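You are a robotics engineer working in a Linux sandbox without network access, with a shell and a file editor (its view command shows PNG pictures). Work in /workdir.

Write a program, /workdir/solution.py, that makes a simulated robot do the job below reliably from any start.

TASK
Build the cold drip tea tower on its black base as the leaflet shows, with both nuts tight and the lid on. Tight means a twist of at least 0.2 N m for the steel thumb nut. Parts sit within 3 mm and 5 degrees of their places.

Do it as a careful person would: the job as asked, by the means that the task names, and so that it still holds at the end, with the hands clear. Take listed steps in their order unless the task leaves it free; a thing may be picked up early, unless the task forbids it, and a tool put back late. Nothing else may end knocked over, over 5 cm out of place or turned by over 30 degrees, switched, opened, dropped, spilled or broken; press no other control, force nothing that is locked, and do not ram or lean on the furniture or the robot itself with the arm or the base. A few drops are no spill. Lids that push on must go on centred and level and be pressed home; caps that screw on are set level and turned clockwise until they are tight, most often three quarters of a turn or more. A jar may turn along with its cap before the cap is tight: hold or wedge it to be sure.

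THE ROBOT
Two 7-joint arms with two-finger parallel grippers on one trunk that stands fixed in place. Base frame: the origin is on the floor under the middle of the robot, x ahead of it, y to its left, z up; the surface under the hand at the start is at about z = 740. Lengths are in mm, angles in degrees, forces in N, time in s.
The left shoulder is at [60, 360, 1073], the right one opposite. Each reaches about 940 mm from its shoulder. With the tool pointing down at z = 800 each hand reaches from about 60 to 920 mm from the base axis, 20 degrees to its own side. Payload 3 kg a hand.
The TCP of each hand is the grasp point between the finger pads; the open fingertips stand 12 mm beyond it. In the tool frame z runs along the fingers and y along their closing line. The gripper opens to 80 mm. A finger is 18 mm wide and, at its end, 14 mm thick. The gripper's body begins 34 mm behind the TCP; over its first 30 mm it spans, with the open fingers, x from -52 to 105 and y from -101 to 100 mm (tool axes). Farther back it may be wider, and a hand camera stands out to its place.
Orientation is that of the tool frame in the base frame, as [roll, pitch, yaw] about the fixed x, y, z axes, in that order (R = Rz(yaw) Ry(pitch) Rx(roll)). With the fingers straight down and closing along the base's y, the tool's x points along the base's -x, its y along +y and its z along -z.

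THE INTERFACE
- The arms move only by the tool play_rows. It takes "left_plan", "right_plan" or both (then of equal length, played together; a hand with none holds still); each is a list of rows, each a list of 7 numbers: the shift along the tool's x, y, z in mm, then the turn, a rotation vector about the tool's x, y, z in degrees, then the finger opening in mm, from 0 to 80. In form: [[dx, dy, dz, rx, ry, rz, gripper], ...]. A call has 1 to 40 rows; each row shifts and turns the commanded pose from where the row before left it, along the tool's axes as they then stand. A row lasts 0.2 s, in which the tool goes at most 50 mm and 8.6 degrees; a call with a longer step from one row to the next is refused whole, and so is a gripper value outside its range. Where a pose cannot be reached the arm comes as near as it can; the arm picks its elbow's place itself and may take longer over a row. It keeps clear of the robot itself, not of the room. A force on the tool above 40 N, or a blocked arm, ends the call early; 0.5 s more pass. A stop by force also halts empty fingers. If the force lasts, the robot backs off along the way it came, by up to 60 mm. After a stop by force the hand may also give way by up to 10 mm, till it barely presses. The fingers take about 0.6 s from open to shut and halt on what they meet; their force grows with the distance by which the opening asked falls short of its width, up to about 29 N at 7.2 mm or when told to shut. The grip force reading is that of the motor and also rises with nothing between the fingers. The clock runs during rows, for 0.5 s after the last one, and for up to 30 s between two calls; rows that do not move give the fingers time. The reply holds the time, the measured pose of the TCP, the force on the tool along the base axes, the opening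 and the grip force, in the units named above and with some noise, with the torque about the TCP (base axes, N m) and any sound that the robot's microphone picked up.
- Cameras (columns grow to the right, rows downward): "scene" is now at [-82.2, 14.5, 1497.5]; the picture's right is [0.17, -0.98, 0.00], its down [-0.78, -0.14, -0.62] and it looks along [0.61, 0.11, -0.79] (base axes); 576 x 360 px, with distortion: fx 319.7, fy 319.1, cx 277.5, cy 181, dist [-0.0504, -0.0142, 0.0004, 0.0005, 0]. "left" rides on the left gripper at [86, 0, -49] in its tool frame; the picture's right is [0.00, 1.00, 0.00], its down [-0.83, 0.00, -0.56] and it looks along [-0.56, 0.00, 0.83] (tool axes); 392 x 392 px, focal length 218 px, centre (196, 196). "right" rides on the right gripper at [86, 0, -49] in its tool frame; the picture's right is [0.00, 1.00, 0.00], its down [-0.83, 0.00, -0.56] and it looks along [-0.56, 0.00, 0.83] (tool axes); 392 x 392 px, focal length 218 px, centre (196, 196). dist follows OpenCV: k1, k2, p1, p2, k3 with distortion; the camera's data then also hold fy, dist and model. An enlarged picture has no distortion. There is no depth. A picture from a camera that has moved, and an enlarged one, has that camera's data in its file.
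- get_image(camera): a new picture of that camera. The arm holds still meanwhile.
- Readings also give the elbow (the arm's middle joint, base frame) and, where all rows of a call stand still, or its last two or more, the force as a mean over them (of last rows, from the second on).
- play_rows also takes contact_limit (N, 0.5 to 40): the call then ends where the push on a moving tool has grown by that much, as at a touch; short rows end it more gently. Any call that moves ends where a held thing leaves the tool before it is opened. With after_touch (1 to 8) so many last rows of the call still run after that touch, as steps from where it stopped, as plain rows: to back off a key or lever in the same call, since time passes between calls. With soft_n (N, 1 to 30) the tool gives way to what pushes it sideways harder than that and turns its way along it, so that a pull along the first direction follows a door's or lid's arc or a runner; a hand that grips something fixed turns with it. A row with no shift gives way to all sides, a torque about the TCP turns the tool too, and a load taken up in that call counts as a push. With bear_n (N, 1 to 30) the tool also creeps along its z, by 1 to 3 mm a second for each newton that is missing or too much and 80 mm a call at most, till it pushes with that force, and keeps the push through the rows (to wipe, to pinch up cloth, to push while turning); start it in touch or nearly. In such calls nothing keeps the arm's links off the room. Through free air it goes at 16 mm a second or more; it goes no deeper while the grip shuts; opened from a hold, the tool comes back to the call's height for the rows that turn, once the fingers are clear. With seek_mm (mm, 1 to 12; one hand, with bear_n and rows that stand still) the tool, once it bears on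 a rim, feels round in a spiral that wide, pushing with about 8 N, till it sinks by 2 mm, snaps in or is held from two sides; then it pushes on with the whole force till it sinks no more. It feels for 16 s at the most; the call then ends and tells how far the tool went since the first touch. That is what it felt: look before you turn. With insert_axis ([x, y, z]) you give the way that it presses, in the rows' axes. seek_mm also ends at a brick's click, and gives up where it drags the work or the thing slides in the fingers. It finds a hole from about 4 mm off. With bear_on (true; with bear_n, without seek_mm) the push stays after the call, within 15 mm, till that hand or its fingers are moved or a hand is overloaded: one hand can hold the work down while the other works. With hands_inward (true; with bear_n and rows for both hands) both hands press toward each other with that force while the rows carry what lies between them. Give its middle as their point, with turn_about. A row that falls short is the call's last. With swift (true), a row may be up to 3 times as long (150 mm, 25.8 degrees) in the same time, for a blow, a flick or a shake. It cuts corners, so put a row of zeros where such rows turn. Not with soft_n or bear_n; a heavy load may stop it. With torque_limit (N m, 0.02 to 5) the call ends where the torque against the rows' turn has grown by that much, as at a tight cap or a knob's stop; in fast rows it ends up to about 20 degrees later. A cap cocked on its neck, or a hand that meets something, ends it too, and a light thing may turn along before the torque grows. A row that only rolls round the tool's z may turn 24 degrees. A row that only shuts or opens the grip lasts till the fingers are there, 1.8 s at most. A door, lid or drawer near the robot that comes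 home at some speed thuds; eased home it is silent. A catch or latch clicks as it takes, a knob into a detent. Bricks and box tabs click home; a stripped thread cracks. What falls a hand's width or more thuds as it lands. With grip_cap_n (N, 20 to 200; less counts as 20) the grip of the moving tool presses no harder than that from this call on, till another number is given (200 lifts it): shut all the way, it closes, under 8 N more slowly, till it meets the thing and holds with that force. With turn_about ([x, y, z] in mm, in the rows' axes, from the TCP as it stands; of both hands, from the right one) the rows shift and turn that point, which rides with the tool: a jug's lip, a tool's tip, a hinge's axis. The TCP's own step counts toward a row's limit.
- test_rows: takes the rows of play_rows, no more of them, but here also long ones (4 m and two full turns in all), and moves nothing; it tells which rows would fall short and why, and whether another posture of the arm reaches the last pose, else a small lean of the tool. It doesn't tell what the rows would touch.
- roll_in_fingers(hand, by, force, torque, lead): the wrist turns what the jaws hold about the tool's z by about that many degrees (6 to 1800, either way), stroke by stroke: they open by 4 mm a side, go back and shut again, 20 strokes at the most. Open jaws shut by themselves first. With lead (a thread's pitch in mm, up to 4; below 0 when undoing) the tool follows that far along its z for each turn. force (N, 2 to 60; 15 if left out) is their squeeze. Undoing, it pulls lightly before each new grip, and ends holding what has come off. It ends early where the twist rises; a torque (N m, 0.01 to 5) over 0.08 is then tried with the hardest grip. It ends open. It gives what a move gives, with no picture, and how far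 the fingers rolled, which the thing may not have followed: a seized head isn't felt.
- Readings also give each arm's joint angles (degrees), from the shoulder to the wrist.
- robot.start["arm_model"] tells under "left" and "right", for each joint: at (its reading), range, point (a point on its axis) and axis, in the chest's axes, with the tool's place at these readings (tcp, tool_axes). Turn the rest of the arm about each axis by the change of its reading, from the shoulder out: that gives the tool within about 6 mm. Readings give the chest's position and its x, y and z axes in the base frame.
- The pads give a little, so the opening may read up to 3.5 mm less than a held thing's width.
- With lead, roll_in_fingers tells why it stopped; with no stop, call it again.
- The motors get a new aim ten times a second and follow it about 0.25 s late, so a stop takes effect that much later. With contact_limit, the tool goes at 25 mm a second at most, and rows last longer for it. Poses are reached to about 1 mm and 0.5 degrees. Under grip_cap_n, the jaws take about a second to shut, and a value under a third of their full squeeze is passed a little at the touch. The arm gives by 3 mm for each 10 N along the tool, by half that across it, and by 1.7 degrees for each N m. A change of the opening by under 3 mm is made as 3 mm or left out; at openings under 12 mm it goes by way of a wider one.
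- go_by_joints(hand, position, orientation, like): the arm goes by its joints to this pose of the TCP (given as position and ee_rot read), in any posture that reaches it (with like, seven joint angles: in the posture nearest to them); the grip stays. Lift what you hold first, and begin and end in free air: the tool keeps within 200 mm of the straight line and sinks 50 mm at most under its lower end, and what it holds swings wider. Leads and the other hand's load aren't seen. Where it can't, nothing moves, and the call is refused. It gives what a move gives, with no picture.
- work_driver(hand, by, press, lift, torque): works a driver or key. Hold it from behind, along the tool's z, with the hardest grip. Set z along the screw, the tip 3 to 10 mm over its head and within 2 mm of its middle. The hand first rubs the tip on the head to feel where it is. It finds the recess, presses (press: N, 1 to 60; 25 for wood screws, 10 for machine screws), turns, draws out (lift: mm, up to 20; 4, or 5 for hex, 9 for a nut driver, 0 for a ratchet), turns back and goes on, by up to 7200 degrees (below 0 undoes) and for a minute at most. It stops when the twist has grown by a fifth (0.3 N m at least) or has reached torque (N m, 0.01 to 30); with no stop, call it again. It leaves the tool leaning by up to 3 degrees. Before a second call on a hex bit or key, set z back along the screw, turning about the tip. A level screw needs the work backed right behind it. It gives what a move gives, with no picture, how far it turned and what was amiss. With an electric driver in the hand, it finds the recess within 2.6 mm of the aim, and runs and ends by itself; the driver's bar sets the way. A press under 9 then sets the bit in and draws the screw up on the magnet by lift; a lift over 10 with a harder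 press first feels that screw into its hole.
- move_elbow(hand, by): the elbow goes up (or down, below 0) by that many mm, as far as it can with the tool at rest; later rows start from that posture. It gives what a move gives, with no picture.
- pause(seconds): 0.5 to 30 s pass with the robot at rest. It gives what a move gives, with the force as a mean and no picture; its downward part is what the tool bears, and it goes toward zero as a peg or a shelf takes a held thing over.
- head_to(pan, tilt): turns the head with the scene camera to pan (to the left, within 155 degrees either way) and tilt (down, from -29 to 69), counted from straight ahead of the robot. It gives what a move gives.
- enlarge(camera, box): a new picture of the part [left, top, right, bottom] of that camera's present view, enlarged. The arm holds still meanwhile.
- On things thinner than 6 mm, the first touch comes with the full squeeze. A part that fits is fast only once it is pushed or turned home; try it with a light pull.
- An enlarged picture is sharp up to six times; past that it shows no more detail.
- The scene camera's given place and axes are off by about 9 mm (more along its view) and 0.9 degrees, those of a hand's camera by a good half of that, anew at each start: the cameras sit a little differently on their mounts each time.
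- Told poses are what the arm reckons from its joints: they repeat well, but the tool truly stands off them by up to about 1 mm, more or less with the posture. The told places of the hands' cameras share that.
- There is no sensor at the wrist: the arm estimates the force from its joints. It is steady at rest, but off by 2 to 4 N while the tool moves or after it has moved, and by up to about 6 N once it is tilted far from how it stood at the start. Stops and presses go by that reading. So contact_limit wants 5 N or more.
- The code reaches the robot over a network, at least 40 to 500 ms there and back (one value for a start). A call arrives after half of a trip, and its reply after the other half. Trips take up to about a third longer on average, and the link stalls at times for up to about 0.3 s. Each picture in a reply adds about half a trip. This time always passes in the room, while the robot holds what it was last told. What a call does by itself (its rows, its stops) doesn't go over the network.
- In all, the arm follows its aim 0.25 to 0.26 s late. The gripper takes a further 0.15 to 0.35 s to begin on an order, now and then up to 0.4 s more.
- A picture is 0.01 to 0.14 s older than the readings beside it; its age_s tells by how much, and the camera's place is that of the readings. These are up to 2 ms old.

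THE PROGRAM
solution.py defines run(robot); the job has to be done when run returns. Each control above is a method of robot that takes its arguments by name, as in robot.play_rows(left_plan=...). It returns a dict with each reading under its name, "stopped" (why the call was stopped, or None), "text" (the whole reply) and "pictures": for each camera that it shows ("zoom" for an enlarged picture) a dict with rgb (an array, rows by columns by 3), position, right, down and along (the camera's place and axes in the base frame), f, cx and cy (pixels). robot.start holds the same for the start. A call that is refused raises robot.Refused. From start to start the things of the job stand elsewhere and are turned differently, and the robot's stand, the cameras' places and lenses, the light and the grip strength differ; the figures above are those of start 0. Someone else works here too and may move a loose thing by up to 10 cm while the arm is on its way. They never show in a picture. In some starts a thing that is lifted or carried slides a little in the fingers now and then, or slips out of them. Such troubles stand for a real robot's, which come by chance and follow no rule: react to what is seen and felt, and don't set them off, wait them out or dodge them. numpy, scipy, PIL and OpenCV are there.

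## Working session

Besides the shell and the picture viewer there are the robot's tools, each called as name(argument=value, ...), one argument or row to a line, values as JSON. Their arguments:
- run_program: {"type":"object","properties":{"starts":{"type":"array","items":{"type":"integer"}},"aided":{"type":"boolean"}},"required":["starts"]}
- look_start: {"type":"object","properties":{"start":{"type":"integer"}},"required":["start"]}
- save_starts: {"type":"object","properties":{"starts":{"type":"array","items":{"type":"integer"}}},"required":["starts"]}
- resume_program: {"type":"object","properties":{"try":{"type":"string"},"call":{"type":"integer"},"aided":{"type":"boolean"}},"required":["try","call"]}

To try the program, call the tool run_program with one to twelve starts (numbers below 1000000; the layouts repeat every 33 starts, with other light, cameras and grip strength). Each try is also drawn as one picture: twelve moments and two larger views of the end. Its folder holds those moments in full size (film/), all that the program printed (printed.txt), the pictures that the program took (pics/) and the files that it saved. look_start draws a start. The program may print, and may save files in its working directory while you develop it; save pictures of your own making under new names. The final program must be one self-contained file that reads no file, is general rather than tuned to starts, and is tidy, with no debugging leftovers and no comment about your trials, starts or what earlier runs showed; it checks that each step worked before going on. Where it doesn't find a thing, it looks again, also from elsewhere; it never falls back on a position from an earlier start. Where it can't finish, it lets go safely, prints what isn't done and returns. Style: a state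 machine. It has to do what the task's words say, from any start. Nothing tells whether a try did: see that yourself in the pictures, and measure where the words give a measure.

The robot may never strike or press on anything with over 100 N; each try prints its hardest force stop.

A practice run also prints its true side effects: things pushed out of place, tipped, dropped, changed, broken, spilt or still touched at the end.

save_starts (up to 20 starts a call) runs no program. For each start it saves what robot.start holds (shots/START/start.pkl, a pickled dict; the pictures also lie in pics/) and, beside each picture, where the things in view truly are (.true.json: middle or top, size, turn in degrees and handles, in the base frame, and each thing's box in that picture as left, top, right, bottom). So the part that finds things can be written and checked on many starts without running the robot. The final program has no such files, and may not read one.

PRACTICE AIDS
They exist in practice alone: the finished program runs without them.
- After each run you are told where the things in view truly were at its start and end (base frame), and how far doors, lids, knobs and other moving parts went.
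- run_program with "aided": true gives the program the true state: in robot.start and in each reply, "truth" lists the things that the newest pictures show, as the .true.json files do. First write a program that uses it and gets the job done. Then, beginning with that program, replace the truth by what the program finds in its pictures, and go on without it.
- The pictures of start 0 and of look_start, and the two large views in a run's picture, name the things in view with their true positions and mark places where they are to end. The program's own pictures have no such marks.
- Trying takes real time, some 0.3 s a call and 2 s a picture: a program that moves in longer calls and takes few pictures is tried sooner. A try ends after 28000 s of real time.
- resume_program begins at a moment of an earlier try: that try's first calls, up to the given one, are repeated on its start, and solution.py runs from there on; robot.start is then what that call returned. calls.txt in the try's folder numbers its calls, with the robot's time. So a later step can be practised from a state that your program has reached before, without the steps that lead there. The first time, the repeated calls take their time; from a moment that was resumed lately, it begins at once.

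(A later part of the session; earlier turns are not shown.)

```bash
cd /workdir && cat src/e_scene.py && cat src/d_arm.py
```

```text
# ---------------------------------------------------------------------------------------------
# The things on the table
# ---------------------------------------------------------------------------------------------

# A part goes into its support at x along it.  Its foot meets the support at the height "entry"
# and comes to rest at the height "seat", where it is pressed with "press" N.  The fingertips
# have to stay over the height "rim".  Heights are counted from the support's foot.
# A shelf may be borrowed before its turn, to rake in a part that is out of reach; "rakes" names that.
Step = namedtuple("Step", "part support x entry seat press rim rakes", defaults=(TOUCH, 0.0, None))
NUT_SEAT = UPPER_SHOULDER + SHELF_THICKNESS
STEPS = (
    Step("flask", "base", 0.0, RING_TOP, PLATE_TOP),
    Step("dark shelf", "base", 0.0, UPPER_SHOULDER, LOWER_SHOULDER),
    Step("green glass", "dark shelf", 0.0, SHELF_THICKNESS, SHELF_THICKNESS - SPIGOT),
    Step("sieve", "green glass", 0.0, GREEN_HEIGHT, GREEN_FLOOR, rim=GREEN_HEIGHT),
    Step("pale shelf", "base", 0.0, POST_TOP, UPPER_SHOULDER),
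    Step("first nut", "base", -POST_X, POST_TOP, NUT_SEAT),
    Step("second nut", "base", POST_X, POST_TOP, NUT_SEAT),
    Step("blue glass", "pale shelf", 0.0, SHELF_THICKNESS, SHELF_THICKNESS - SPIGOT),
    Step("lid", "blue glass", 0.0, BLUE_HEIGHT, BLUE_HEIGHT - LID_PLUG, press=12.0),
)
# The plainest parts are looked for first, so that the others cannot be mistaken for them.
SEARCH_ORDER = ("blue glass", "green glass", "flask", "pale shelf", "dark shelf", "lid", "sieve",
                "first nut", "second nut")
WORK_AREA = ((170, -520), (1040, 560))
SEEN = 0.5                  # the least match of a thing that counts as seen


def kind(name):
    return name.split()[-1]


def away_from(points, shape, fits):
    """The fits that do not have the shape's middle at one of the points."""
    return [fit for fit in fits if all(length(apply(fit.pose, shape.middle) - at) > 12 for at in points)]


class Scene:
    """Where the things are thought to be."""

    def __init__(self):
        self.places = {}            # the pose of each thing that has been found and is not held
        self.built = []             # the parts that are in the tower and have been checked
        self.table = None           # the outline of the table top
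        self.clutter = None         # a cloud for the strange things around a part that is out of reach
        self.disturbed = False      # whether parts may have fallen over
        self.mistakes = []          # points where the next part was not, though it had seemed so

    def body(self, name):
        return Body(SHAPES[name], self.places[name])

    def middle(self, name):
        return apply(self.places[name], SHAPES[name].middle)

    def bodies(self, *left_out):
        return [self.body(name) for name in self.places if name not in left_out]

    def tower(self):
        return [self.body(name) for name in ["base", *self.built]]

    def over_base(self, point, margin=0.0):
        return (abs(apply(inverse(self.places["base"]), point)[:2]) < np.add((90, 60), margin)).all()

    def tower_top(self):
        return corners_of(*(body for body in self.bodies() if self.over_base(body.pose[:3, 3])))[:, 2].max()

    def seat(self, step, height=None):
        """A part's pose in the middle of its support, or at a height over it."""
        return self.places[step.support] @ frame((step.x, 0, step.seat if height is None else height))

    def place(self, step):
        """The point where a part's foot belongs, however its support sits in the tower."""
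        return np.r_[apply(self.places["base"], (step.x, 0, 0))[:2], self.seat(step)[2, 3]]

    def in_seat(self, step, pose):
        """Whether a part at that pose has entered its seat."""
        foot = inverse(self.seat(step, step.entry)) @ pose
        return length(foot[:2, 3]) < 4 and step.seat - step.entry - 4 < foot[2, 3] < -2 and lean(foot) < 10

    def put(self, name, pose):
        """Notes a thing's pose; the whole tower goes along with any of its parts."""
        old = self.places.get(name, pose)
        pose = SHAPES[name].aligned(pose, old)
        if name == "base" or name in self.built:
            turn = bearing(pose[:3, 0]) - bearing(old[:3, 0]) if SHAPES[name].symmetry == 180 else 0.0
            change = frame((*pose[:2, 3], 0), turn) @ frame((*-old[:2, 3], 0))
            for member in {"base", *self.built} & set(self.places):
                self.places[member] = change @ self.places[member]
        if name not in self.places or name not in ("base", *self.built):
            self.places[name] = pose

    def target(self, name):
        """The shape by which a thing is measured, and the bodies that may hide it."""
        if name == "base":
            return Tower(self.tower()), self.bodies("base", *self.built)
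        return SHAPES[name], self.bodies(name)

    def accept(self, name, views, fits, held=()):
        """Notes the fit that matches best, if it matches well enough, and tells whether it does."""
        shape, others = self.target(name)
        twins = [self.middle(other) for other in self.places if other != name and kind(other) == kind(name)]
        fits = away_from(twins, shape, fits)
        bodies = [Body(shape, fit.pose) for fit in fits]
        matches = np.array([fit.quality for fit in fits])
        for index in np.flatnonzero(matches > SEEN - 0.2):
            matches[index] += 0.2 * colour_match(views, bodies[index], [*others, *held])
            if shape.colour == "edge":      # steel mirrors the table, which blurs its outline
                matches[index] += 0.15 * bareness(views, bodies[index], [*others, *held])
        if matches.max(initial=0) < SEEN:
            return False
        # Of two outlines that both match, the longer one explains more of the picture.
        sizes = [sum(len(view.outline(body, others)[0]) for view in views) for body in bodies]
        self.put(name, fits[np.argmax((matches - SEEN) * sizes)].pose)
        return True

    def find_table(self, views):
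        chart = Chart(views, self.bodies(), cell=8.0)
        seen = cv2.morphologyEx(np.uint8(chart.layer("table", 0) > 0.5), cv2.MORPH_OPEN, np.ones((5, 5)))
        things = [body.pose[:2, 3] for body in self.bodies()]
        self.table = cv2.convexHull(np.float32([*chart.cells[seen > 0], *things]))

    def find_clutter(self, views, around):
        points = Chart(views, self.bodies(), around[:2] - 220, around[:2] + 220, cell=3.0).borders()[::2]
        self.clutter = np.vstack([np.column_stack([points + z * UP, np.full(len(points), 6.0)])
                                  for z in (8, 35, 60, 85)])

    def on_table(self, point, margin):
        return cv2.pointPolygonTest(self.table, (float(point[0]), float(point[1])), True) > margin

    def find_leaflet(self, views):
        others = self.bodies("leaflet")
        for rough in Chart(views, others, cell=4.0).candidates(SHAPES["leaflet"], 1):
            if rough.quality > 0.4:
                leaflet = Body(SHAPES["leaflet"], rough.pose)
                self.places["leaflet"] = measure(views, leaflet, others, reach=45.0, turn=7.0).pose

    def find(self, name, views, around=None, fallen=False, reach=150.0):
        """Looks for a thing on the table, everywhere or around a point, standing or also fallen."""
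        shape, others = self.target(name)
        low, high = WORK_AREA if around is None else (around[:2] - reach - 120, around[:2] + reach + 120)
        allowed = None if around is None else lambda cells: length(cells - around[:2]) < reach
        chart = Chart(views, others, low, high)
        standing = [(measure(views, Body(shape, rough.pose), others, reach=9.0), rough.quality)
                    for rough in chart.candidates(shape, 5, allowed)]
        standing = [(fit.quality + colours, fit) for fit, colours in standing if fit.quality > SEEN - 0.15]
        fits = [max(standing, key=lambda entry: entry[0])[1]] if standing else []
        if fallen:
            for point in chart.blobs(shape, 10 if shape.colour == "edge" else 3, allowed):
                fits += measure_fallen(views, shape, point, others) if self.on_table(point, -10) else []
            fits = [fit for fit in fits if self.on_table(apply(fit.pose, shape.middle), 0)]
        return self.accept(name, views, away_from(self.mistakes, shape, fits))

    def find_all(self, step, views):
        """Looks for every thing whose place is not known, and tells whether all of them are known now."""
        if self.disturbed:
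            self.locate("base", views)
            for name in self.review(views):
                del self.places[name]
        if "leaflet" not in self.places:
            self.find_leaflet(views)
        for name in SEARCH_ORDER:
            if name not in self.places:
                self.find(name, views, fallen=self.disturbed)
        if self.disturbed and step.part not in self.places and not self.find_in_tower(step, views):
            self.find_on_top(step.part, views)
        self.find_table(views)
        return len(self.places) == len(SHAPES)

    def find_on_top(self, name, views):
        """Looks for a part on the base plate and the shelves; their own edges match half of any outline."""
        (shape, others), fits = self.target(name), []
        for board in (body for body in others if body.shape.symmetry == 180):
            x, y, top = board.shape.boxes[0][1]
            for spot in grid((-0.7 * x, 0, 0.7 * x), (-y / 2, y / 2) if y > 36 else [0], [top]):
                fits += measure_fallen(views, shape, apply(board.pose, spot), others, 36.0)
        fits = [fit for fit in fits if fit.quality > SEEN + 0.1]
        return self.accept(name, views, away_from(self.mistakes, shape, fits))

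    def find_in_tower(self, step, views):
        """Looks for a part in its seat, or caught on the way into it."""
        shape, others = self.target(step.part)
        seated = measure(views, Body(shape, self.seat(step)), others, 3.0, 2.0)
        offsets = grid(span(3, 1.5), span(3, 1.5), np.arange(0, step.entry - step.seat + 4, 1.5))
        rough = next(search(views, shape, [seated.pose], offsets, others, 1.5))
        slack = resting_slack(shape, rough, side=1.0, height=3.0, tilt=3.0)
        caught = refine(views, Body(shape, rough), others, slack)
        return self.accept(step.part, views, [caught if caught.quality > seated.quality + 0.1 else seated])

    def confirm(self, name, views, held=()):
        """Measures a thing where it is thought to be, and tells whether it is there."""
        shape, others = self.target(name)
        body, others = Body(shape, self.places[name]), [*others, *held]
        fit = measure(views, body, others, 12.0)
        if name == "base" and not shown(views, body, others, 0.45):
            # A sliver of the tower tells little about its turn, so that is kept if it still matches.
            unturned = best_resting(views, shape, [body.pose], others, 4.0, 1.0, turn=0.02)
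            fit = unturned if unturned.quality > fit.quality - 0.08 else fit
        return self.accept(name, views, [fit], held)

    def inspect(self, name, views):
        """Decides anew in which way a part rests where it is."""
        (shape, others), body = self.target(name), self.body(name)
        point = np.r_[self.middle(name)[:2], lowest(body.pose, shape.corners)]
        fits = [measure(views, body, others), *measure_fallen(views, shape, point, others, 18.0)]
        if len(shape.leans) > 1 and point[2] < TABLE + PLATE_TOP + 5 and overlap(body, others) > -10:
            fits += measure_propped(views, shape, point, others)
        return self.accept(name, views, fits)

    def locate(self, name, views, held=()):
        """Measures a thing; if it has been moved, looks around for it."""
        return self.confirm(name, views, held) or self.find(name, views, self.places[name][:3, 3])

    def review(self, views, held=()):
        """Locates the parts for later steps that the pictures show well, and names those that are gone."""
        gone = []
        for name in (step.part for step in STEPS[len(self.built) + 1:] if step.part in self.places):
            known = self.body(name)
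            if shown(views, known, [*self.bodies(name), *held]):
                doubt = min(length(view.eye - known.pose[:3, 3]) for view in views) / 30
                if not self.locate(name, views, held):
                    gone.append(name)
                elif length(corners_of(self.body(name)) - corners_of(known)).max() < doubt:
                    self.places[name] = known.pose
        return gone

    def adjust(self, name, views, held):
        """Corrects a thing's pose by what little of it the pictures show; tells whether it is there."""
        body = self.body(name)
        slack = resting_slack(*body, side=0.8, height=0.2, turn=0.15)
        fit = refine(views, body, [*self.bodies(name), *held], slack, (1.6, 1.1, 0.7))
        if fit.quality > 0.4:
            self.put(name, fit.pose)
        return fit.quality > 0.4
# ---------------------------------------------------------------------------------------------
# The arms
# ---------------------------------------------------------------------------------------------

CAMERA_MOUNT = frame((86.0, 0.0, -49.2), yaw=90.0, roll=-34.17)
CAMERA_FOCAL, CAMERA_SIZE = 218.3, 392
ELBOW_STRAIGHT = 27.0
TOUCH = 6.0                 # the force, in N, that counts as a touch
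ROOM = 22.0                 # the gap that a travelling arm keeps where it can
SELF_MARGIN = 30.0
# Spheres that cover the forearm: how far back from the wrist, how far aside, and the radius.
FOREARM = ((0, -8, 50), (0, 25, 50), (0, 60, 51), (0, 92, 50), (45, 92, 48), (90, 85, 46), (135, 70, 48),
           (175, 40, 58), (215, 15, 62), (255, 0, 62), (300, 0, 62), (345, 0, 62))

Leg = namedtuple("Leg", "stops gap")


class Chain:
    """An arm's joints: which poses it reaches, and where its links then are."""

    def __init__(self, start, side):
        model = start["arm_model"][side]
        chest = pose_of(start["chest position"], np.transpose(start["chest axes"]))
        self.points = apply(chest, model["point"])
        self.axes = unit(np.array(model["axis"]) @ chest[:3, :3].T)
        self.tool = chest @ pose_of(model["tcp"], np.transpose(model["tool_axes"]))
        self.at, self.limits = np.array(model["at"]), np.array(model["range"], float)
        self.limits[3, 0] = ELBOW_STRAIGHT + 3
        self.shoulder, self.sense = self.points[0], np.sign(self.axes[0, 2])
        self.middle_twist = -self.sense * self.limits[6].mean()

    def forward(self, joints):
        """The tool's poses, and each joint's point and axis."""
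        turn, shift = np.tile(np.eye(3), (len(joints), 1, 1)), np.zeros((len(joints), 3))
        points, axes = [], []
        for point, axis, angle in zip(self.points, self.axes, (joints - self.at).T):
            points.append(turn @ point + shift)
< truncated lines 271-298 >
...ange[2]]))
        turn = abs(change[0] + change[3]) + length(change[4:])
        count = int(1.5 * max(way / pace, turn / 8)) + 1
        time = np.minimum(np.arange(1, count + 2)[:, None] / count, 1)
        return self.poses(start + time ** 2 * (3 - 2 * time) * change)

    def solve(self, poses):
        """Joint angles with the elbow up, and how far they are from their limits (below 0: beyond)."""
        coordinates, free = self.coordinates(poses), [0, 1, 3, 4, 5, 6]
        joints = np.tile([0.0, 10.0, 0.0, 110.0, 0.0, 60.0, 0.0], (len(poses), 1))
        joints[:, 0], joints[:, 6] = self.sense * coordinates[:, 0], -self.sense * coordinates[:, 3]
        for _ in range(16):
            tools, points, axes = self.forward(joints)
            turn = rotation_vector(poses[:, :3, :3] @ tools[:, :3, :3].transpose(0, 2, 1))
            error = np.hstack([poses[:, :3, 3] - tools[:, :3, 3], 200 * np.radians(turn)])
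            change = np.concatenate([np.cross(axes, tools[:, None, :3, 3] - points), 200 * axes], 2)[:, free]
            normal = change @ change.transpose(0, 2, 1) + 20 * np.eye(6)
            step = np.degrees(np.linalg.solve(normal, change @ error[..., None])[..., 0])
            joints[:, free] += step / np.maximum(1, abs(step).max(1, keepdims=True) / 25)
            joints[:, 3] = np.maximum(joints[:, 3], ELBOW_STRAIGHT + 2)
        ease = np.minimum(joints - self.limits[:, 0], self.limits[:, 1] - joints).min(1)
        return joints, np.where(length(error) < 1, ease, -length(error))

    def spheres(self, joints):
        """The tool's poses, and spheres (x, y, z, radius) that cover the arm from elbow to wrist."""
        tools, points, axes = self.forward(joints)
        elbow, wrist, inwards = points[:, 3], points[:, 4], self.sense * axes[:, 5]
        forearm = unit(axes[:, 4] * np.sign(((elbow - wrist) * axes[:, 4]).sum(1, keepdims=True)))
        balls = [(wrist + back * forearm + aside * inwards, radius) for back, aside, radius in FOREARM]
        balls += [(elbow, 85)] + [(tools[:, :3, 3] - back * tools[:, :3, 2], 48) for back in (180, 210, 245)]
        balls.append(((balls[0][0] + balls[-2][0]) / 2, 48))
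        balls = [np.column_stack([centre, np.full(len(centre), radius)]) for centre, radius in balls]
        return tools, np.stack(balls, 1)

    def cloud(self, joints):
        """The arm and its hand in one posture, with the margin by which the other arm keeps off."""
        tools, balls = self.spheres(joints[None])
        column = [[*self.shoulder - drop * UP, 125] for drop in range(-70, 350, 70)]
        return np.vstack([balls[0], cloud_of([Body(PALM, tools[0])]), column]) + [0, 0, 0, SELF_MARGIN]

    def gaps(self, joints, cloud, opening, load=None):
        """For each posture, the least gap to the cloud and, but for the fingers, to the table."""
        gaps = []
        for pose, balls in zip(*self.spheres(joints)):
            local = apply(inverse(pose), cloud[:, :3])
            near = length(local - [0, 0, -50]) < 220 + cloud[:, 3]
            local, radii = local[near], cloud[near, 3]
            high = cloud[cloud[:, 2] + cloud[:, 3] > balls[:, 2].min() - 120]
            found = [lowest(pose, PALM.corners) - TABLE, PALM.distance(local) - radii,
                     finger_shape(round(opening)).distance(local) - radii,
                     length(high[:, None, :3] - balls[:, :3]) - high[:, 3:] - balls[:, 3]]
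            if load:
                found += [load.shape.distance(apply(inverse(load.pose), local)) - radii,
                          lowest(pose, corners_of(load)) - TABLE]
            gaps.append(min(values.min(initial=60) for values in found))
        return np.array(gaps)


class Arm:
    """One arm with its gripper and its camera."""

    def __init__(self, robot, side):
        self.robot, self.side = robot, side
        self.chain, self.camera = Chain(robot.start, side), Camera()
        self.outwards = np.sign(self.chain.shoulder[1])
        self.home = tool_pose((340, 525 * self.outwards, 1220), 0)
        self.stowed = self.chain.cloud(self.chain.solve(self.home[None])[0][0])
        self.opening = 80.0         # the commanded opening
        self.load = None            # the held body, in the tool's frame
        self.read(robot.start)
        self.aim = self.pose        # the commanded pose, from which rows are counted

    def read(self, reply):
        self.reply, self.stopped = reply, reply.get("stopped")
        self.pose = frame(reply[self.side + "_position"], *reply[self.side + "_ee_rot"][::-1])
        self.width = reply[self.side + "_gripper_width"]
        self.joints = np.array(reply[self.side + "_joint angles"])

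    def check_load(self):
        if self.load and (self.width < self.opening + 3 or "left the tool" in (self.stopped or "")):
            self.load = None
            raise Trouble("the part has left the fingers")

    @property
    def held(self):
        """The held body where it now is."""
        return Body(self.load.shape, self.pose @ self.load.pose)

    def corners(self):
        """Of the hand and its load, in the tool's frame."""
        loads = [corners_of(self.load)] if self.load else []
        return np.vstack([PALM.corners, finger_shape(round(self.width)).corners, *loads])

    # ----- short moves, by rows

    def play(self, poses, **options):
        """Plays a row for each pose, and tells whether all of them ran."""
        for first in range(0, len(poses), 40):
            rows, aim = [], self.aim
            for pose in poses[first:first + 40]:
                step, aim = inverse(aim) @ pose, pose
                rows.append(np.r_[step[:3, 3], rotation_vector(step[:3, :3]), self.opening].tolist())
            self.read(self.robot.play_rows(**{self.side + "_plan": rows}, **options))
            distance, angle = apart(aim, self.pose)
            self.aim = self.pose if self.stopped or distance > 3 or angle > 1 else aim
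            self.check_load()
            if self.stopped or distance > 15 or angle > 5:
                return False
        return True

    def refresh(self):
        """Takes new readings; they tell whether the load is still there."""
        self.play([self.aim])

    def glide(self, goal, pace, **options):
        return self.play(self.chain.between(self.aim, goal, pace), **options)

    def go(self, goal, pace=40.0):
        if not self.glide(goal, pace):
            raise Trouble(f"the {self.side} arm was stopped ({self.stopped or 'out of reach'})")

    def rise(self, way, pace=25.0):
        self.go(shifted(self.aim, way * UP), pace)

    def steer(self, goal, point=(0, 0, 0), tolerance=0.4, tries=4):
        """Corrects the pose in small steps till a point that rides on the tool is where it belongs."""
        for attempt in range(tries):
            error = apply(goal, point) - apply(self.pose, point)
            turn = rotation_vector(goal[:3, :3] @ self.pose[:3, :3].T)
            if length(error * [1, 1, 0.3]) < tolerance and length(turn) < 1.1 * tolerance:
                break
            gain = 0.9 if attempt == 0 and length(error) > 1.5 else 0.6
            axes = rotation(gain * turn * (length(turn) > 0.5 * tolerance)) @ self.aim[:3, :3]
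            nearer = pose_of(apply(self.aim, point) + gain * error - axes @ point, axes)
            if not self.glide(nearer, 4.0, contact_limit=TOUCH):
                break

    def lower(self, stretches, limit=TOUCH, up=UP):
        """Goes down by stretches of (way, way in a row), and tells whether it touched something."""
        steps = [way / np.ceil(way / pace) for way, pace in stretches if way > 0
                 for _ in range(int(np.ceil(way / pace)))]
        return not self.play([shifted(self.aim, -way * up) for way in np.cumsum(steps)], contact_limit=limit)

    def feel_in(self):
        """Feels around under a light push till the load sinks on."""
        self.play([self.aim] * 2, bear_n=TOUCH, seek_mm=2.0)
        self.aim = self.pose

    # ----- long moves, by the joints

    def leg(self, start, end, cloud, floor=0.0, first=None):
        """The stops between two sets of coordinates, and the least gap on the way through them."""
        change = abs(end - start)
        count = int(max(change[0] / 50, change[1:3].max() / 260, length(change[4:]) / 55)) + 2
        poses = self.chain.poses(np.linspace(start, end, count))
        joints, ease = self.chain.solve(poses)
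        if first is not None:
            joints[0], ease[0] = first, 0
        if ease.min() < 0:
            return Leg([], -np.inf)
        path = np.vstack([np.linspace(a, b, int(max(abs(b - a) / [2, 2, 2, 2, 5, 5, 8])) + 2)
                          for a, b in zip(joints, joints[1:])])
        if lowest(self.chain.forward(path)[0], self.corners()).min() < floor:
            return Leg([], -np.inf)
        gaps = self.chain.gaps(path, cloud, self.width, self.load)
        # A leg out of a tight place is as good as it can be if it gets no tighter.
        gap = ROOM if not floor and gaps.min() > gaps[0] - 1 else gaps.min()
        return Leg(list(zip(poses, joints)), min(gap, ROOM))

    def exits(self, place, height, cloud, first=None):
        """The two best legs from a place up to a height, each with the coordinates of its end."""
        twists = place[3], np.clip(place[3], self.chain.middle_twist - 145, self.chain.middle_twist + 145)
        ends = [(place[0], np.clip(place[1], 330, radius), height, twist, *share * place[4:].round(1))
                for twist, share, radius in itertools.product(twists, (1, 0), (900, 740, 620, 500))]
        legs = [(self.leg(place, end, cloud, first=first), end) for end in np.array([*dict.fromkeys(ends)])]
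        return sorted((entry for entry in legs if entry[0].gap > 3), key=lambda entry: -entry[0].gap)[:2]

    def route(self, goal, cloud, floor):
        """The stops of the lowest way to the goal that is in reach and has room all along."""
        start, end = self.chain.coordinates(np.array([self.pose, goal]))
        best = Leg([], 3.0)
        for height in max(start[2], end[2]) + np.array([0, 40, 80, 130, 190, 260, 340]):
            exits = self.exits(start, height, cloud, self.joints), self.exits(end, height, cloud)
            for (up, over_start), (down, over_end) in itertools.product(*exits):
                over = self.leg(over_start, over_end, cloud, floor)
                gap = min(up.gap, over.gap, down.gap)
                if gap > best.gap:
                    best = Leg(up.stops[1:] + over.stops[1:] + down.stops[-2::-1], gap)
                if best.gap >= ROOM:
                    return best.stops
        if not best.stops:
            raise Trouble(f"the {self.side} arm has no free way")
        return best.stops

    def travel(self, goal, cloud, floor):
        """Goes to the goal; on the level part of the way, hand and load stay over the floor."""
        for pose, joints in self.route(goal, cloud, floor):
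            if max(apart(self.aim, pose)) > 1.5:
                self.swing(pose, joints)

    def swing(self, pose, joints, splits=3):
        """Goes to the pose by the joints; a way that the robot refuses is asked for in halves."""
        angles = Rotation.from_matrix(pose[:3, :3]).as_euler("xyz", degrees=True)
        try:
            self.read(self.robot.go_by_joints(hand=self.side, position=pose[:3, 3].tolist(),
                                              orientation=angles.tolist(), like=joints.tolist()))
        except self.robot.Refused:
            if not splits:
                raise
            halfway = (self.joints + joints) / 2
            self.swing(self.chain.forward(halfway[None])[0][0], halfway, splits - 1)
            self.swing(pose, joints, splits - 1)
            return
        arrived = not self.stopped and apart(self.pose, pose)[0] < 5
        self.aim = pose if arrived else self.pose
        self.check_load()
        if not arrived:
            raise Trouble(f"the {self.side} arm was stopped on its way ({self.stopped})")

    # ----- the fingers and the camera

    def set_fingers(self, opening):
        self.opening = float(np.clip(opening, 0, 80))
        self.refresh()

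    def take(self, load, grip):
        """Shuts the fingers on a body, and tells whether they hold it."""
        self.set_fingers(grip.width + 0.5)
        self.set_fingers(0 if grip.rough else grip.width - 12)
        held = self.width > 3 if grip.rough else -7 < self.width - grip.width < 3
        self.load = load if held else None
        return held

    def let_go(self, opening):
        self.load = None
        self.set_fingers(min(opening, self.width + 3.5))
        self.set_fingers(opening)

    def screw(self, torque, pitch):
        """Turns on what the fingers hold, and tells whether it has got that tight."""
        self.load = None
        self.read(self.robot.roll_in_fingers(hand=self.side, by=1800, force=15, torque=torque, lead=pitch))
        self.aim, self.opening = self.pose, self.width
        return "torque asked for" in (self.stopped or "")

    def unwind(self):
        """Rolls the hand where it is till its wrist is well inside its range."""
        twist, sense = self.joints[6], np.sign(self.chain.axes[6] @ self.chain.tool[:3, 2])
        turn = sense * (np.clip(twist, *self.chain.limits[6] + [70, -70]) - twist)
        self.play([self.aim @ frame(yaw=yaw) for yaw in np.linspace(0, turn, int(abs(turn) / 7) + 2)[1:]])

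    def frame_around(self, points, room=1.1):
        """The part of the camera's picture that holds the points; None for all of it."""
        local = apply(inverse(self.pose @ CAMERA_MOUNT @ self.camera.mount), points)
        pixels = CAMERA_SIZE / 2 + CAMERA_FOCAL * local[:, :2] / np.maximum(local[:, 2:], 1)
        pixels = np.clip(pixels, 0, CAMERA_SIZE)
        side = int(np.clip(room * np.ptp(pixels, axis=0).max() + 8, 66, CAMERA_SIZE))
        left, top = np.clip((pixels.min(0) + pixels.max(0) - side) / 2, 0, CAMERA_SIZE - side).astype(int)
        return (left, top, left + side, top + side) if side < 0.9 * CAMERA_SIZE else None

    def look(self, box=None):
        """A picture from the hand's camera, or of a part of its view."""
        if box is None:
            picture = self.robot.get_image(camera=self.side)["pictures"][self.side]
        else:
            picture = self.robot.enlarge(camera=self.side, box=[*map(int, box)])["pictures"]["zoom"]
        view, expected = View(picture, self.camera), self.pose @ CAMERA_MOUNT
        turn = rotation_vector(view.told[:3, :3] @ expected[:3, :3].T)
        self.camera.offsets.append(((view.told - expected)[:3, 3], turn, expected[:3, :3]))
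        view.place()
        view.tool = view.nominal @ inverse(CAMERA_MOUNT)
        hand = (HOUSING, finger_shape(round(self.width)))
        view.riders = [Body(shape, inverse(CAMERA_MOUNT)) for shape in hand]
        return view

    def look_at(self, *bodies, room=1.1):
        return self.look(self.frame_around(corners_of(*bodies), room))
```

```bash
cd /workdir && cat src/c_vision.py
```

```text
# ---------------------------------------------------------------------------------------------
# Pictures
# ---------------------------------------------------------------------------------------------

# A colour is a stretch in (log red/green, log blue/green) counted from the table's own colour,
# with a tolerance, and a range of log brightness counted from the table's.
COLOURS = {
    "table": ((0.0, 0.0), (0.01, -0.01), 0.035, (-0.9, 0.4)),
    "amber": ((0.56, -0.45), (0.80, -1.30), 0.12, (-1.6, 0.4)),
    "green": ((-0.28, -0.33), (-0.45, -0.50), 0.12, (-1.4, 0.3)),
    "blue": ((-0.12, 0.25), (-0.34, 0.42), 0.09, (-1.2, 0.4)),
    "walnut": ((0.20, 0.01), (0.50, -0.28), 0.08, (-1.3, 0.1)),
    "pale": ((0.14, -0.17), (0.23, -0.38), 0.055, (-0.35, 0.8)),
    "brass": ((0.08, -0.15), (0.35, -1.10), 0.11, (-1.3, 1.0)),
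    "steel": ((0.075, 0.04), (0.0, 0.18), 0.035, (-0.5, 1.2)),
    "paper": ((0.075, 0.03), (0.11, 0.02), 0.04, (-0.5, 0.8)),
    "black": ((0.05, 0.10), (0.12, 0.03), 0.06, (-2.5, -0.45)),
}
TABLE_TINT = (0.01, -0.19)

Marks = namedtuple("Marks", "points planes noise worth")


def sample(image, pixels):
    """The image at pixel coordinates (whose whole numbers are pixel corners); 0 outside it."""
    flat = (pixels.reshape(-1, 2) - 0.5).astype(np.float32)
    padded = np.zeros((len(flat) // 256 + 1, 256, 2), np.float32)
    padded.reshape(-1, 2)[:len(flat)] = flat
    values = cv2.remap(image, padded, None, cv2.INTER_LINEAR, borderMode=cv2.BORDER_CONSTANT)
    return values.reshape(-1, *image.shape[2:])[:len(flat)].reshape(*pixels.shape[:-1], *image.shape[2:])


class Camera:
    """A camera's calibration: how its true pose and colours differ from the told ones."""

    def __init__(self):
        self.mount = np.eye(4)      # the true pose in the frame of the told one
        self.offsets = []           # of the told pose from what the tool's readings give: shift, turn, axes
        self.tints = [TABLE_TINT]
        self.glare = []             # of each picture, the share that is blown out to white

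    @property
    def dazzled(self):
        return sum(self.glare) > 0.15 * len(self.glare)

    def nominal_pose(self, told):
        """The told pose without its offset, of which a part is fixed in the room and a part rides along."""
        if not self.offsets:
            return told
        shifts, turns, axes = zip(*self.offsets)
        design = np.vstack([np.hstack([np.eye(3), each]) for each in axes])
        parts = np.linalg.solve(design.T @ design + 0.1 * np.eye(6), design.T @ np.hstack(shifts))
        return pose_of(told[:3, 3] - parts[:3] - told[:3, :3] @ parts[3:],
                       rotation(-np.median(turns, axis=0)) @ told[:3, :3])


class View:
    """One picture, with its geometry, its colours and its edges."""

    def __init__(self, picture, camera):
        self.rgb, self.camera = picture["rgb"], camera
        axes = np.array([picture["right"], picture["down"], picture["along"]], float).T
        self.told = pose_of(picture["position"], Rotation.from_matrix(axes).as_matrix())
        self.focal = np.array([picture["f"], picture.get("fy", picture["f"])])
        self.centre = np.array([picture["cx"], picture["cy"]])
        self.radial = picture.get("dist", (0, 0))[:2]
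        self.size = np.array(self.rgb.shape[1::-1])
        self.riders = []            # bodies that ride with the camera, in its nominal frame
        self.cache = {}
        camera.glare.append(np.mean(self.rgb >= 250))
        self.place()

    def place(self):
        self.nominal = self.camera.nominal_pose(self.told)
        self.pose = self.nominal @ self.camera.mount
        self.eye = self.pose[:3, 3]

    def blockers(self, bodies):
        return [Body(body.shape, self.nominal @ body.pose) for body in self.riders] + list(bodies)

    def project(self, points):
        local = (points - self.eye) @ self.pose[:3, :3]
        flat = local[..., :2] / np.maximum(local[..., 2:], 1.0)
        if any(self.radial):
            square = np.minimum((flat ** 2).sum(-1, keepdims=True), 2.0)
            flat = flat * (1 + self.radial[0] * square + self.radial[1] * square ** 2)
        return np.clip(self.centre + self.focal * flat, -2e4, 2e4)

    def contains(self, pixels, border=0.0):
        return ((pixels > border) & (pixels < self.size - border)).all(-1)

    def grain(self, points):
        """The width of a pixel at these points."""
        return (points - self.eye) @ self.pose[:3, 2] / self.focal[0]

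    def tones(self):
        """Tint and brightness of each pixel, counted from those of the table."""
        logs = np.log(cv2.GaussianBlur(self.rgb.astype(np.float32), (0, 0), 0.8) + 4)
        tones = np.dstack([logs[..., 0] - logs[..., 1], logs[..., 2] - logs[..., 1], logs.mean(2)])
        pixels = tones[::3, ::3].reshape(-1, 3)
        pixels = pixels[pixels[:, 2] > 4.2]
        known = self.camera.tints[1:]
        tint = np.median(known or self.camera.tints, axis=0)
        if len(known) < 3:
            near = pixels[length(pixels[:, :2] - tint) < 0.11]
            greenest = near[near[:, 0] <= np.percentile(near[:, 0], 30)] if len(near) > 50 else near
            tint = np.median(greenest[:, :2], axis=0) if len(greenest) else tint
        for _ in range(4):
            table = pixels[length(pixels[:, :2] - tint) < 0.03]
            if len(table) < 0.08 * self.size.prod() / 9:
                return tones - np.float32([*np.median(known or self.camera.tints, axis=0), 4.8])
            tint = table[:, :2].mean(0)
        self.camera.tints.append(tint)
        return tones - np.float32([*tint, np.median(table[:, 2])])

    def colour(self, name):
        """For each pixel, from 0 to 1, how well it has that colour."""
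        if name not in self.cache:
            light = self.tones[..., 2]
            if name == "hole":
                self.cache[name] = np.clip((cv2.dilate(light, np.ones((9, 9))) - light - 0.3) / 0.6, 0, 1)
            elif name == "edge":
                self.cache[name] = np.clip(length(np.dstack(self.slopes(0.9))) / 8 - 0.5, 0, 1)
            else:
                start, end, tolerance, (darkest, brightest) = COLOURS[name]
                tint, along = self.tones[..., :2] - start, np.subtract(end, start)
                share = np.clip(tint @ along / (along @ along), 0, 1)
                miss = length(tint - share[..., None] * along) / tolerance
                miss += np.maximum(0, np.maximum(darkest - light, light - brightest)) / 0.15
                self.cache[name] = np.exp(-miss ** 3 / 2).astype(np.float32)
        return self.cache[name]

    def slopes(self, blur):
        """The three channels' gradients along the picture's x and y."""
        smooth = cv2.GaussianBlur(self.rgb.astype(np.float32), (0, 0), blur)
        return [cv2.Sobel(smooth, cv2.CV_32F, dx, 1 - dx, scale=blur / 8) for dx in (1, 0)]

    def directions(self, blur):
        """For each pixel, the edge's direction as a doubled angle, weighted from 0 to 1."""
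        gx, gy = self.slopes(max(0.7, blur / 2))
        xx, yy, xy = (gx * gx).sum(2), (gy * gy).sum(2), (gx * gy).sum(2)
        doubled = np.dstack([xx - yy, 2 * xy]) / (xx + yy + 9.0)[..., None]
        return cv2.GaussianBlur(doubled, (0, 0), max(0.5, blur / 2))

    def outline(self, body, others):
        """The body's edge points that this picture should show, with their normals in it."""
        points, tangents = outline_of(body, self.eye, self.blockers(others))
        pixels = self.project(points)
        seen = self.contains(pixels, 3)
        along = unit(self.project(points[seen] + 0.01 * tangents[seen]) - pixels[seen])
        return points[seen], np.stack([-along[:, 1], along[:, 0]], 1)

    def share(self, body, others):
        """How much of the body's outline this picture should show, from 0 to 1."""
        if not self.contains(self.project(body.pose[:3, 3]), -100):
            return 0.0
        return len(self.outline(body, others)[0]) / max(len(outline_of(body, self.eye, [])[0]), 1)

    def marks(self, body, others, reach):
        """The picture's edges within reach of the body's outline, and how many were looked for.

        Each mark is a point of the body and the plane through the eye, in the camera's axes,
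        in which the picture shows it.  Marks are worth more where few edges run their way.
        """
        points, normals = self.outline(body, others)
        if len(points) < 5:
            return Marks(np.zeros((0, 3)), np.zeros((0, 3)), np.zeros(0), np.zeros(0)), 0
        if "slopes" not in self.cache:
            self.cache["slopes"] = self.slopes(0.9)
        grain, pixels = self.grain(points), self.project(points)
        width = np.maximum(reach / grain, 1.5)[:, None]
        steps = np.linspace(-1.3, 1.3, 2 * int(min(width.max() * 2, 40)) + 5)
        probes = pixels[:, None] + (width * steps)[..., None] * normals[:, None]
        gx, gy = (sample(image, probes) for image in self.cache["slopes"])
        nx, ny = normals[:, None, :1], normals[:, None, 1:]
        across, along = length(gx * nx + gy * ny), length(gy * nx - gx * ny)
        peak = (across[:, 1:-1] >= across[:, 2:]) & (across[:, 1:-1] > across[:, :-2])
        peak &= (across > 1.5 * along + 1.2)[:, 1:-1]
        merit = peak * np.sqrt(across[:, 1:-1]) * np.exp(-0.5 * steps[1:-1] ** 2)
        rows, best = np.arange(len(points)), merit.argmax(1) + 1
        a, b, c = (across[rows, best + shift] for shift in (-1, 0, 1))
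        fine = np.clip(0.5 * (a - c) / np.minimum(a - 2 * b + c, -1e-6), -1, 1)
        found = pixels + normals * width * (steps[best] + fine * (steps[1] - steps[0]))[:, None]
        rays = (found - self.centre) / self.focal
        planes = unit(np.column_stack([normals, -(normals * rays).sum(1)]))
        good = (merit.max(1) > 0) & self.contains(found, 2)
        noise = np.hypot(0.3 * grain, 0.08) * np.sqrt(1 + 16 / np.maximum(b, 1) ** 2)
        spread = normals.T @ normals / len(points) + 0.05 * np.eye(2)
        worth = (normals @ np.linalg.inv(spread) * normals).sum(1)
        own = apply(inverse(body.pose), points)
        return Marks(own[good], planes[good], noise[good], 0.55 * worth[good]), len(points)

    def free_mask(self, others):
        """1 where none of the other bodies covers the picture."""
        mask = np.ones(self.rgb.shape[:2], np.float32)
        for body in self.blockers(others):
            for hull in body.shape.hulls:
                corners = apply(body.pose, hull)
                corners = corners[self.grain(corners) > 0.02]
                if len(corners) > 2:
                    cv2.fillConvexPoly(mask, cv2.convexHull(self.project(corners).astype(np.int32)), 0.0)
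        return cv2.erode(mask, np.ones((7, 7)))


# ---------------------------------------------------------------------------------------------
# Measuring a thing by its outline
# ---------------------------------------------------------------------------------------------

Fit = namedtuple("Fit", "pose quality")
Sighting = namedtuple("Sighting", "view marks weight")


def misses(marks, view, pose):
    """How far each mark's point lies off its plane, and how that changes as the body moves."""
    planes = marks.planes @ view.pose[:3, :3].T
    miss = ((apply(pose, marks.points) - view.eye) * planes).sum(1)
    local = planes @ pose[:3, :3]
    return miss, np.hstack([local, np.radians(np.cross(marks.points, local))])


def trust(marks, miss, reach):
    """The marks' weights: stray ones count little, and neighbours share their errors."""
    scale = np.maximum(reach / 3, 1.5 * marks.noise)
    return 1 / (marks.noise ** 2 * (1 + (miss / scale) ** 2) ** 2 * 4)


def refine(views, body, others, slack, reaches=(2.0, 1.2, 0.7), prior=None):
    """Fits a body's pose to the pictures.

    slack is a 6 x 6 matrix whose columns are the motions, in the body's own axes, by which it
    is likely to be off the prior pose.  The quality is the share of its outline that was seen.
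    """
    prior = body.pose if prior is None else prior
    pose = body.pose
    for reach in reaches:
        found = [view.marks(Body(body.shape, pose), others, reach) for view in views]
        for _ in range(4):
            away = inverse(prior) @ pose
            state = np.linalg.pinv(slack) @ np.r_[away[:3, 3], rotation_vector(away[:3, :3])]
            normal, pull = np.eye(6), -state
            for view, (marks, _) in zip(views, found):
                miss, change = misses(marks, view, pose)
                change, weight = change @ slack, trust(marks, miss, reach)
                normal += change.T @ (change * weight[:, None])
                pull -= change.T @ (miss * weight)
            pose = pose @ motion(slack @ np.linalg.solve(normal, pull))
    hits = sum(marks.worth[abs(misses(marks, view, pose)[0]) < 0.25 + 2 * marks.noise].sum()
               for view, (marks, _) in zip(views, found))
    return Fit(pose, hits / max(30, sum(count for _, count in found)))


def search(views, shape, poses, offsets, others, step):
    """The poses, moved by the offsets, at which the outline matches: the best first, and no two alike."""
    fields = []
    for view in views:
        grain = view.grain(poses[0][:3, 3])
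        fields.append(view.directions(min(12.0, 0.7 * step / max(grain, 0.01))))
    scores = np.zeros((len(poses), len(offsets)))
    for pose, total in zip(poses, scores):
        count = 0
        for view, field in zip(views, fields):
            points, normals = view.outline(Body(shape, pose), others)
            stride = len(points) // 160 + 1
            points, (nx, ny) = points[::stride], normals[::stride].T
            if len(points):
                seen = sample(field, view.project(points + offsets[:, None]))
                total += seen[..., 0] @ (nx * nx - ny * ny) + seen[..., 1] @ (2 * nx * ny)
                count += len(points)
        total /= max(count, 20)
    while scores.max() > -np.inf:
        turn, shift = np.unravel_index(scores.argmax(), scores.shape)
        yield shifted(poses[turn], offsets[shift])
        alike = [apart(pose, poses[turn])[1] < 20 for pose in poses]
        scores[np.ix_(alike, length(offsets - offsets[shift]) < 3.1 * step)] = -np.inf


def resting_slack(shape, pose, side=5.0, height=0.4, turn=3.0, tilt=0.03):
    """The slack of a thing that rests on something level."""
    to_own = np.kron(np.eye(2), pose[:3, :3].T)
    turns = shape.symmetry is not None or posture(pose) == 1
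    return to_own @ np.diag([side, side, height, tilt, tilt, turn if turns else 0.0])


def best_resting(views, shape, poses, others, reach, step, **slack):
    """The best fit of a resting shape within reach of any of the poses.

    The shadows and highlights of one that lies look much like its outline, so several are compared.
    """
    offsets = grid(span(reach, step), span(reach, step), [0])
    count = max(16 // len(views), 2) if posture(poses[0]) == 1 else 1
    fits = [refine(views, Body(shape, rough), others, resting_slack(shape, rough, **slack),
                   (1.6 * step, 1.1 * step, 0.7))
            for rough in itertools.islice(search(views, shape, poses, offsets, others, step), count)]
    return max(fits, key=lambda fit: fit.quality)


def measure(views, body, others, reach=6.0, turn=6.0):
    """Looks for a resting body within reach of where it is thought to be, and measures it."""
    shape, pose = body
    if posture(pose) == 1 or shape.symmetry in (180, 360):
        yaws = span(turn, 1.5)
    else:
        yaws = span((shape.symmetry or 0) / 2, 5.0)
    poses = [turned_by(pose, yaw) for yaw in yaws]
    return best_resting(views, shape, poses, others, reach, max(1.0, reach / 9))


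def shown(views, body, others, share=0.6):
    """Whether one of the pictures should show that share of the body's outline."""
    return any(view.share(body, others) > share for view in views)


def clearest(views, body, others, count):
    """The pictures that show most of the body, and show it largest."""
    merits = [view.share(body, others) ** 2 / max(view.grain(body.pose[:3, 3]), 0.2) for view in views]
    return [views[index] for index in np.argsort(merits)[::-1][:count] if merits[index] > 0]


def measure_fallen(views, shape, point, others, reach=27.0):
    """For each way in which the shape can rest, its best fit near the point."""
    views, fits = clearest(views, Body(shape, frame(point)), others, 4), []
    step = min(3.0, max(shape.radius / 15, reach / 18))
    for angle in shape.leans if views else ():
        lies = 0 < angle < 180
        yaws = np.arange(0, 180, 7.5) if lies or shape.symmetry == 180 else [0.0]
        for flip in (0, 180) if lies else (0,):
            poses = [frame(point, flip + yaw) @ shape.resting(angle) for yaw in yaws]
            rough = best_resting(views, shape, poses, others, reach, step).pose
            fits.append(measure(views, Body(shape, rough), others, 4.0))
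    if shape.symmetry == 180 and fits and 0.2 < fits[0].quality < 0.85:
        fits.append(measure_tilted(views, Body(shape, fits[0].pose), others))
    return [fit for fit in fits if shown(views, Body(shape, fit.pose), others)
            and overlap(Body(shape, fit.pose), others) < shape.radius / 3]


def measure_tilted(views, body, others):
    """The fit of a board that lies about there, but with one edge raised by another body."""
    shape, level = body
    poses = [level @ frame((0, 0, 0), *angles) for angles in grid(span(4, 4), span(16, 4), span(24, 8))]
    poses = [shifted(pose, (level[2, 3] - lowest(pose, shape.corners)) * UP) for pose in poses]
    rough = best_resting(views, shape, poses, others, 24.0, 3.0, height=0.7, tilt=3.0).pose
    return refine(views, Body(shape, rough), others, resting_slack(shape, rough, height=2.0, tilt=3.0))


def measure_propped(views, shape, point, others):
    """The fit, if there is one, of a round shape that has one end on the table and one on another body."""
    poses = [frame((*point[:2], TABLE), yaw) @ shape.resting(angle)
             for angle in range(20, 165, 8) for yaw in range(0, 360, 8)]
    fit = best_resting(views, shape, poses, others, 18.0, 2.0, height=0.7, tilt=3.0)
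    return [fit] if abs(overlap(Body(shape, fit.pose), others)) < 4 else []


def measure_held(view, load):
    """Measures the pose, in the tool's frame, of a body in the fingers; it may have slid."""
    shape, held = load
    turn, offset = held[:3, :3].T, held[:3, 3]
    to_own = np.block([[turn, turn @ np.radians(np.cross(np.eye(3), offset)).T], [0 * turn, turn]])

    def fitted(pose, slide):
        slack = to_own @ np.diag([slide, 0.5, slide, 0.4, slide, 0.6])
        return refine([view], Body(shape, pose), [], slack, (1.8, 1.1, 0.7))

    best = fitted(view.tool @ held, 0.6)
    for aside, swing, step in ((5, 12, 1.0), (16, 64, 1.5)):
        offsets = grid(span(aside, step), [0], np.arange(-aside, 14 + aside, step)) @ view.tool[:3, :3].T
        poses = [view.tool @ frame(pitch=pitch) @ held for pitch in span(swing, 3 * step)]
        fit = fitted(next(search([view], shape, poses, offsets, [], step)), 3.0)
        best = fit if fit.quality > best.quality + 0.06 else best
        if best.quality > 0.6:
            break
    return Fit(inverse(view.tool) @ best.pose, best.quality)


def colour_match(views, body, others=()):
    """How well the body's own colours show where it is thought to be, from 0 to 1."""
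    total, weights = 0.0, 1e-6
    for view in views:
        mask = view.free_mask(others)
        for colour, points, weight in body.shape.patches:
            if colour != "hole" and (weight > 0) != (colour == "table"):
                pixels = view.project(apply(body.pose, points))
                free = sample(mask, pixels)
                total += weight * (sample(view.colour(colour), pixels) * free).mean()
                weights += max(weight, 0) * free.mean()
    return total / weights


def bareness(views, body, others):
    """From -1 to 1, how much of what shows around a body is bare table."""
    shape, total, seen = body.shape, 0.0, 0.0
    ring = disc(shape.radius + 14, TABLE, shape.radius + 2) + apply(body.pose, shape.middle) * [1, 1, 0]
    for view in clearest(views, body, others, 4):
        pixels = view.project(ring)
        free = sample(view.free_mask([body, *others]), pixels)
        total += ((2 * sample(view.colour("table"), pixels) - 1) * free).mean()
        seen += free.mean()
    return total / max(seen, 0.3)


def sight_base(view, guess, reach):
    """Fits the bare base to one picture of a camera whose mount is not yet known."""
    poses = [guess @ frame(yaw=yaw) for yaw in span(6, 2.0)]
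    offsets = grid(span(reach, 2.5), span(reach, 2.5), span(10, 5.0))
    pose = next(search([view], ROUGH_BASE, poses, offsets, [], 2.5))
    slack = np.diag([8.0, 8.0, 8.0, 1.0, 1.0, 3.0])
    pose = refine([view], Body(ROUGH_BASE, pose), [], slack, (6.0, 4.0, 2.5)).pose
    fit = refine([view], Body(SHAPES["base"], pose), [], slack, (2.0, 1.2, 0.8))
    marks = view.marks(Body(SHAPES["base"], fit.pose), [], 0.8)[0]
    return fit, Sighting(view, marks, trust(marks, misses(marks, view, fit.pose)[0], 0.8))


def calibrate(camera, sightings, base):
    """Finds the camera's mount from its sightings of the base.

    Returns the base's pose, and the median miss in the sighting that agrees least.
    """
    spread = np.array([8.0, 8.0, 8.0, 0.8, 0.8, 0.8, 50.0, 50.0, 10.0])
    for _ in range(6):
        state = np.r_[camera.mount[:3, 3], rotation_vector(camera.mount[:3, :3]), 0, 0, 0]
        normal, pull, worst = np.diag(spread ** -2), -state / spread ** 2, 0.0
        for view, marks, weight in sightings:
            view.place()
            miss, change = misses(marks, view, base)
            local = apply(inverse(view.pose) @ base, marks.points)
            own = -np.hstack([marks.planes, np.radians(np.cross(local, marks.planes))])
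            # The arm's own error differs a little from view to view; it is solved for and dropped.
            columns = np.hstack([own, change[:, [0, 1, 5]], own * [0.25, 0.25, 0.25, 0.04, 0.04, 0.04]])
            block, side = columns.T @ (columns * weight[:, None]), -columns.T @ (miss * weight)
            gain = block[:9, 9:] @ np.linalg.inv(block[9:, 9:] + np.eye(6))
            normal += block[:9, :9] - gain @ block[9:, :9]
            pull += side[:9] - gain @ side[9:]
            worst = max(worst, float(np.median(abs(miss))))
        step = np.linalg.solve(normal, pull)
        camera.mount = camera.mount @ motion(step[:6])
        base = base @ frame((step[6], step[7], 0), step[8])
    return base, worst


# ---------------------------------------------------------------------------------------------
# Finding things by their colours
# ---------------------------------------------------------------------------------------------

class Chart:
    """The colours that some pictures show at each height over a stretch of the table."""

    def __init__(self, views, others, low=(170, -560), high=(1080, 640), cell=2.0):
        self.views, self.cell, self.low = views, cell, np.array(low, float)
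        xs, ys = np.arange(low[0], high[0], cell), np.arange(low[1], high[1], cell)
        self.cells = grid(xs, ys).reshape(len(xs), len(ys), 2)
        self.masks = [view.free_mask(others) for view in views]
        self.layers = {}

    def layer(self, colour, height):
        if (colour, height) not in self.layers:
            points = np.dstack([self.cells, np.full(self.cells.shape[:2], TABLE + height)])
            total = 0.0
            for view, mask in zip(self.views, self.masks):
                total += sample(np.dstack([view.colour(colour) * mask, mask]), view.project(points))
            self.layers[colour, height] = total[..., 0] / np.maximum(total[..., 1], 0.5)
        return self.layers[colour, height]

    def borders(self):
        """The points of the table that border on something other than the table or a known thing."""
        points = np.dstack([self.cells, np.full(self.cells.shape[:2], TABLE)])
        seen = sum(sample(mask, view.project(points)) for view, mask in zip(self.views, self.masks))
        taken = cv2.erode(np.uint8((seen > 0.5) & (self.layer("table", 0) < 0.2)), np.ones((3, 3)))
        return points[taken > cv2.erode(taken, np.ones((3, 3)))]

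    def scores(self, patches):
        score = 0.0
        for colour, points, weight in patches:
            half = int(abs(points[:, :2]).max() / self.cell) + 1
            kernel = np.zeros((2 * half + 1, 2 * half + 1), np.float32)
            np.add.at(kernel, tuple(np.rint(points[:, :2] / self.cell).astype(int).T + half), 1 / len(points))
            layer = self.layer(colour, int(round(points[:, 2].mean() / 2)) * 2)
            score += weight * cv2.filter2D(layer, -1, kernel, borderType=cv2.BORDER_CONSTANT)
        return score / sum(weight for _, _, weight in patches if weight > 0)

    def peaks(self, score, count, allowed, least):
        """The indices of the best few cells that lie apart from each other."""
        score = np.where(allowed(self.cells), score, -1) if allowed else score.copy()
        for _ in range(count):
            index = np.unravel_index(score.argmax(), score.shape)
            if score[index] > least:
                yield index
            score[length(self.cells - self.cells[index]) < 30] = -1

    def candidates(self, shape, count, allowed=None):
        """The places where the colours of the standing shape match best, as fits."""
        yaws = np.arange(0, shape.symmetry, 6.0) if (shape.symmetry or 0) > 30 else [0.0]
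        scores = np.dstack([self.scores([(colour, apply(frame(yaw=yaw), points), weight)
                                         for colour, points, weight in shape.patches]) for yaw in yaws])
        return [Fit(frame([*self.cells[index], TABLE], yaws[scores[index].argmax()]), scores[index].max())
                for index in self.peaks(scores.max(2), count, allowed, 0.15)]

    def blobs(self, shape, count, allowed=None):
        """The points of the table where the shape's colour shows, with bare table around it."""
        height = min(shape.middle[2], abs(shape.corners[:, 0]).max()) * 0.7
        inside = self.scores([(shape.colour, disc(0.7 * shape.radius, height), 1.0)])
        around = self.scores([("table", disc(shape.radius + 25, height, shape.radius + 10), 1.0)])
        return [np.array([*self.cells[index], TABLE])
                for index in self.peaks(inside * (0.1 + around), count, allowed, 0.03)]
```

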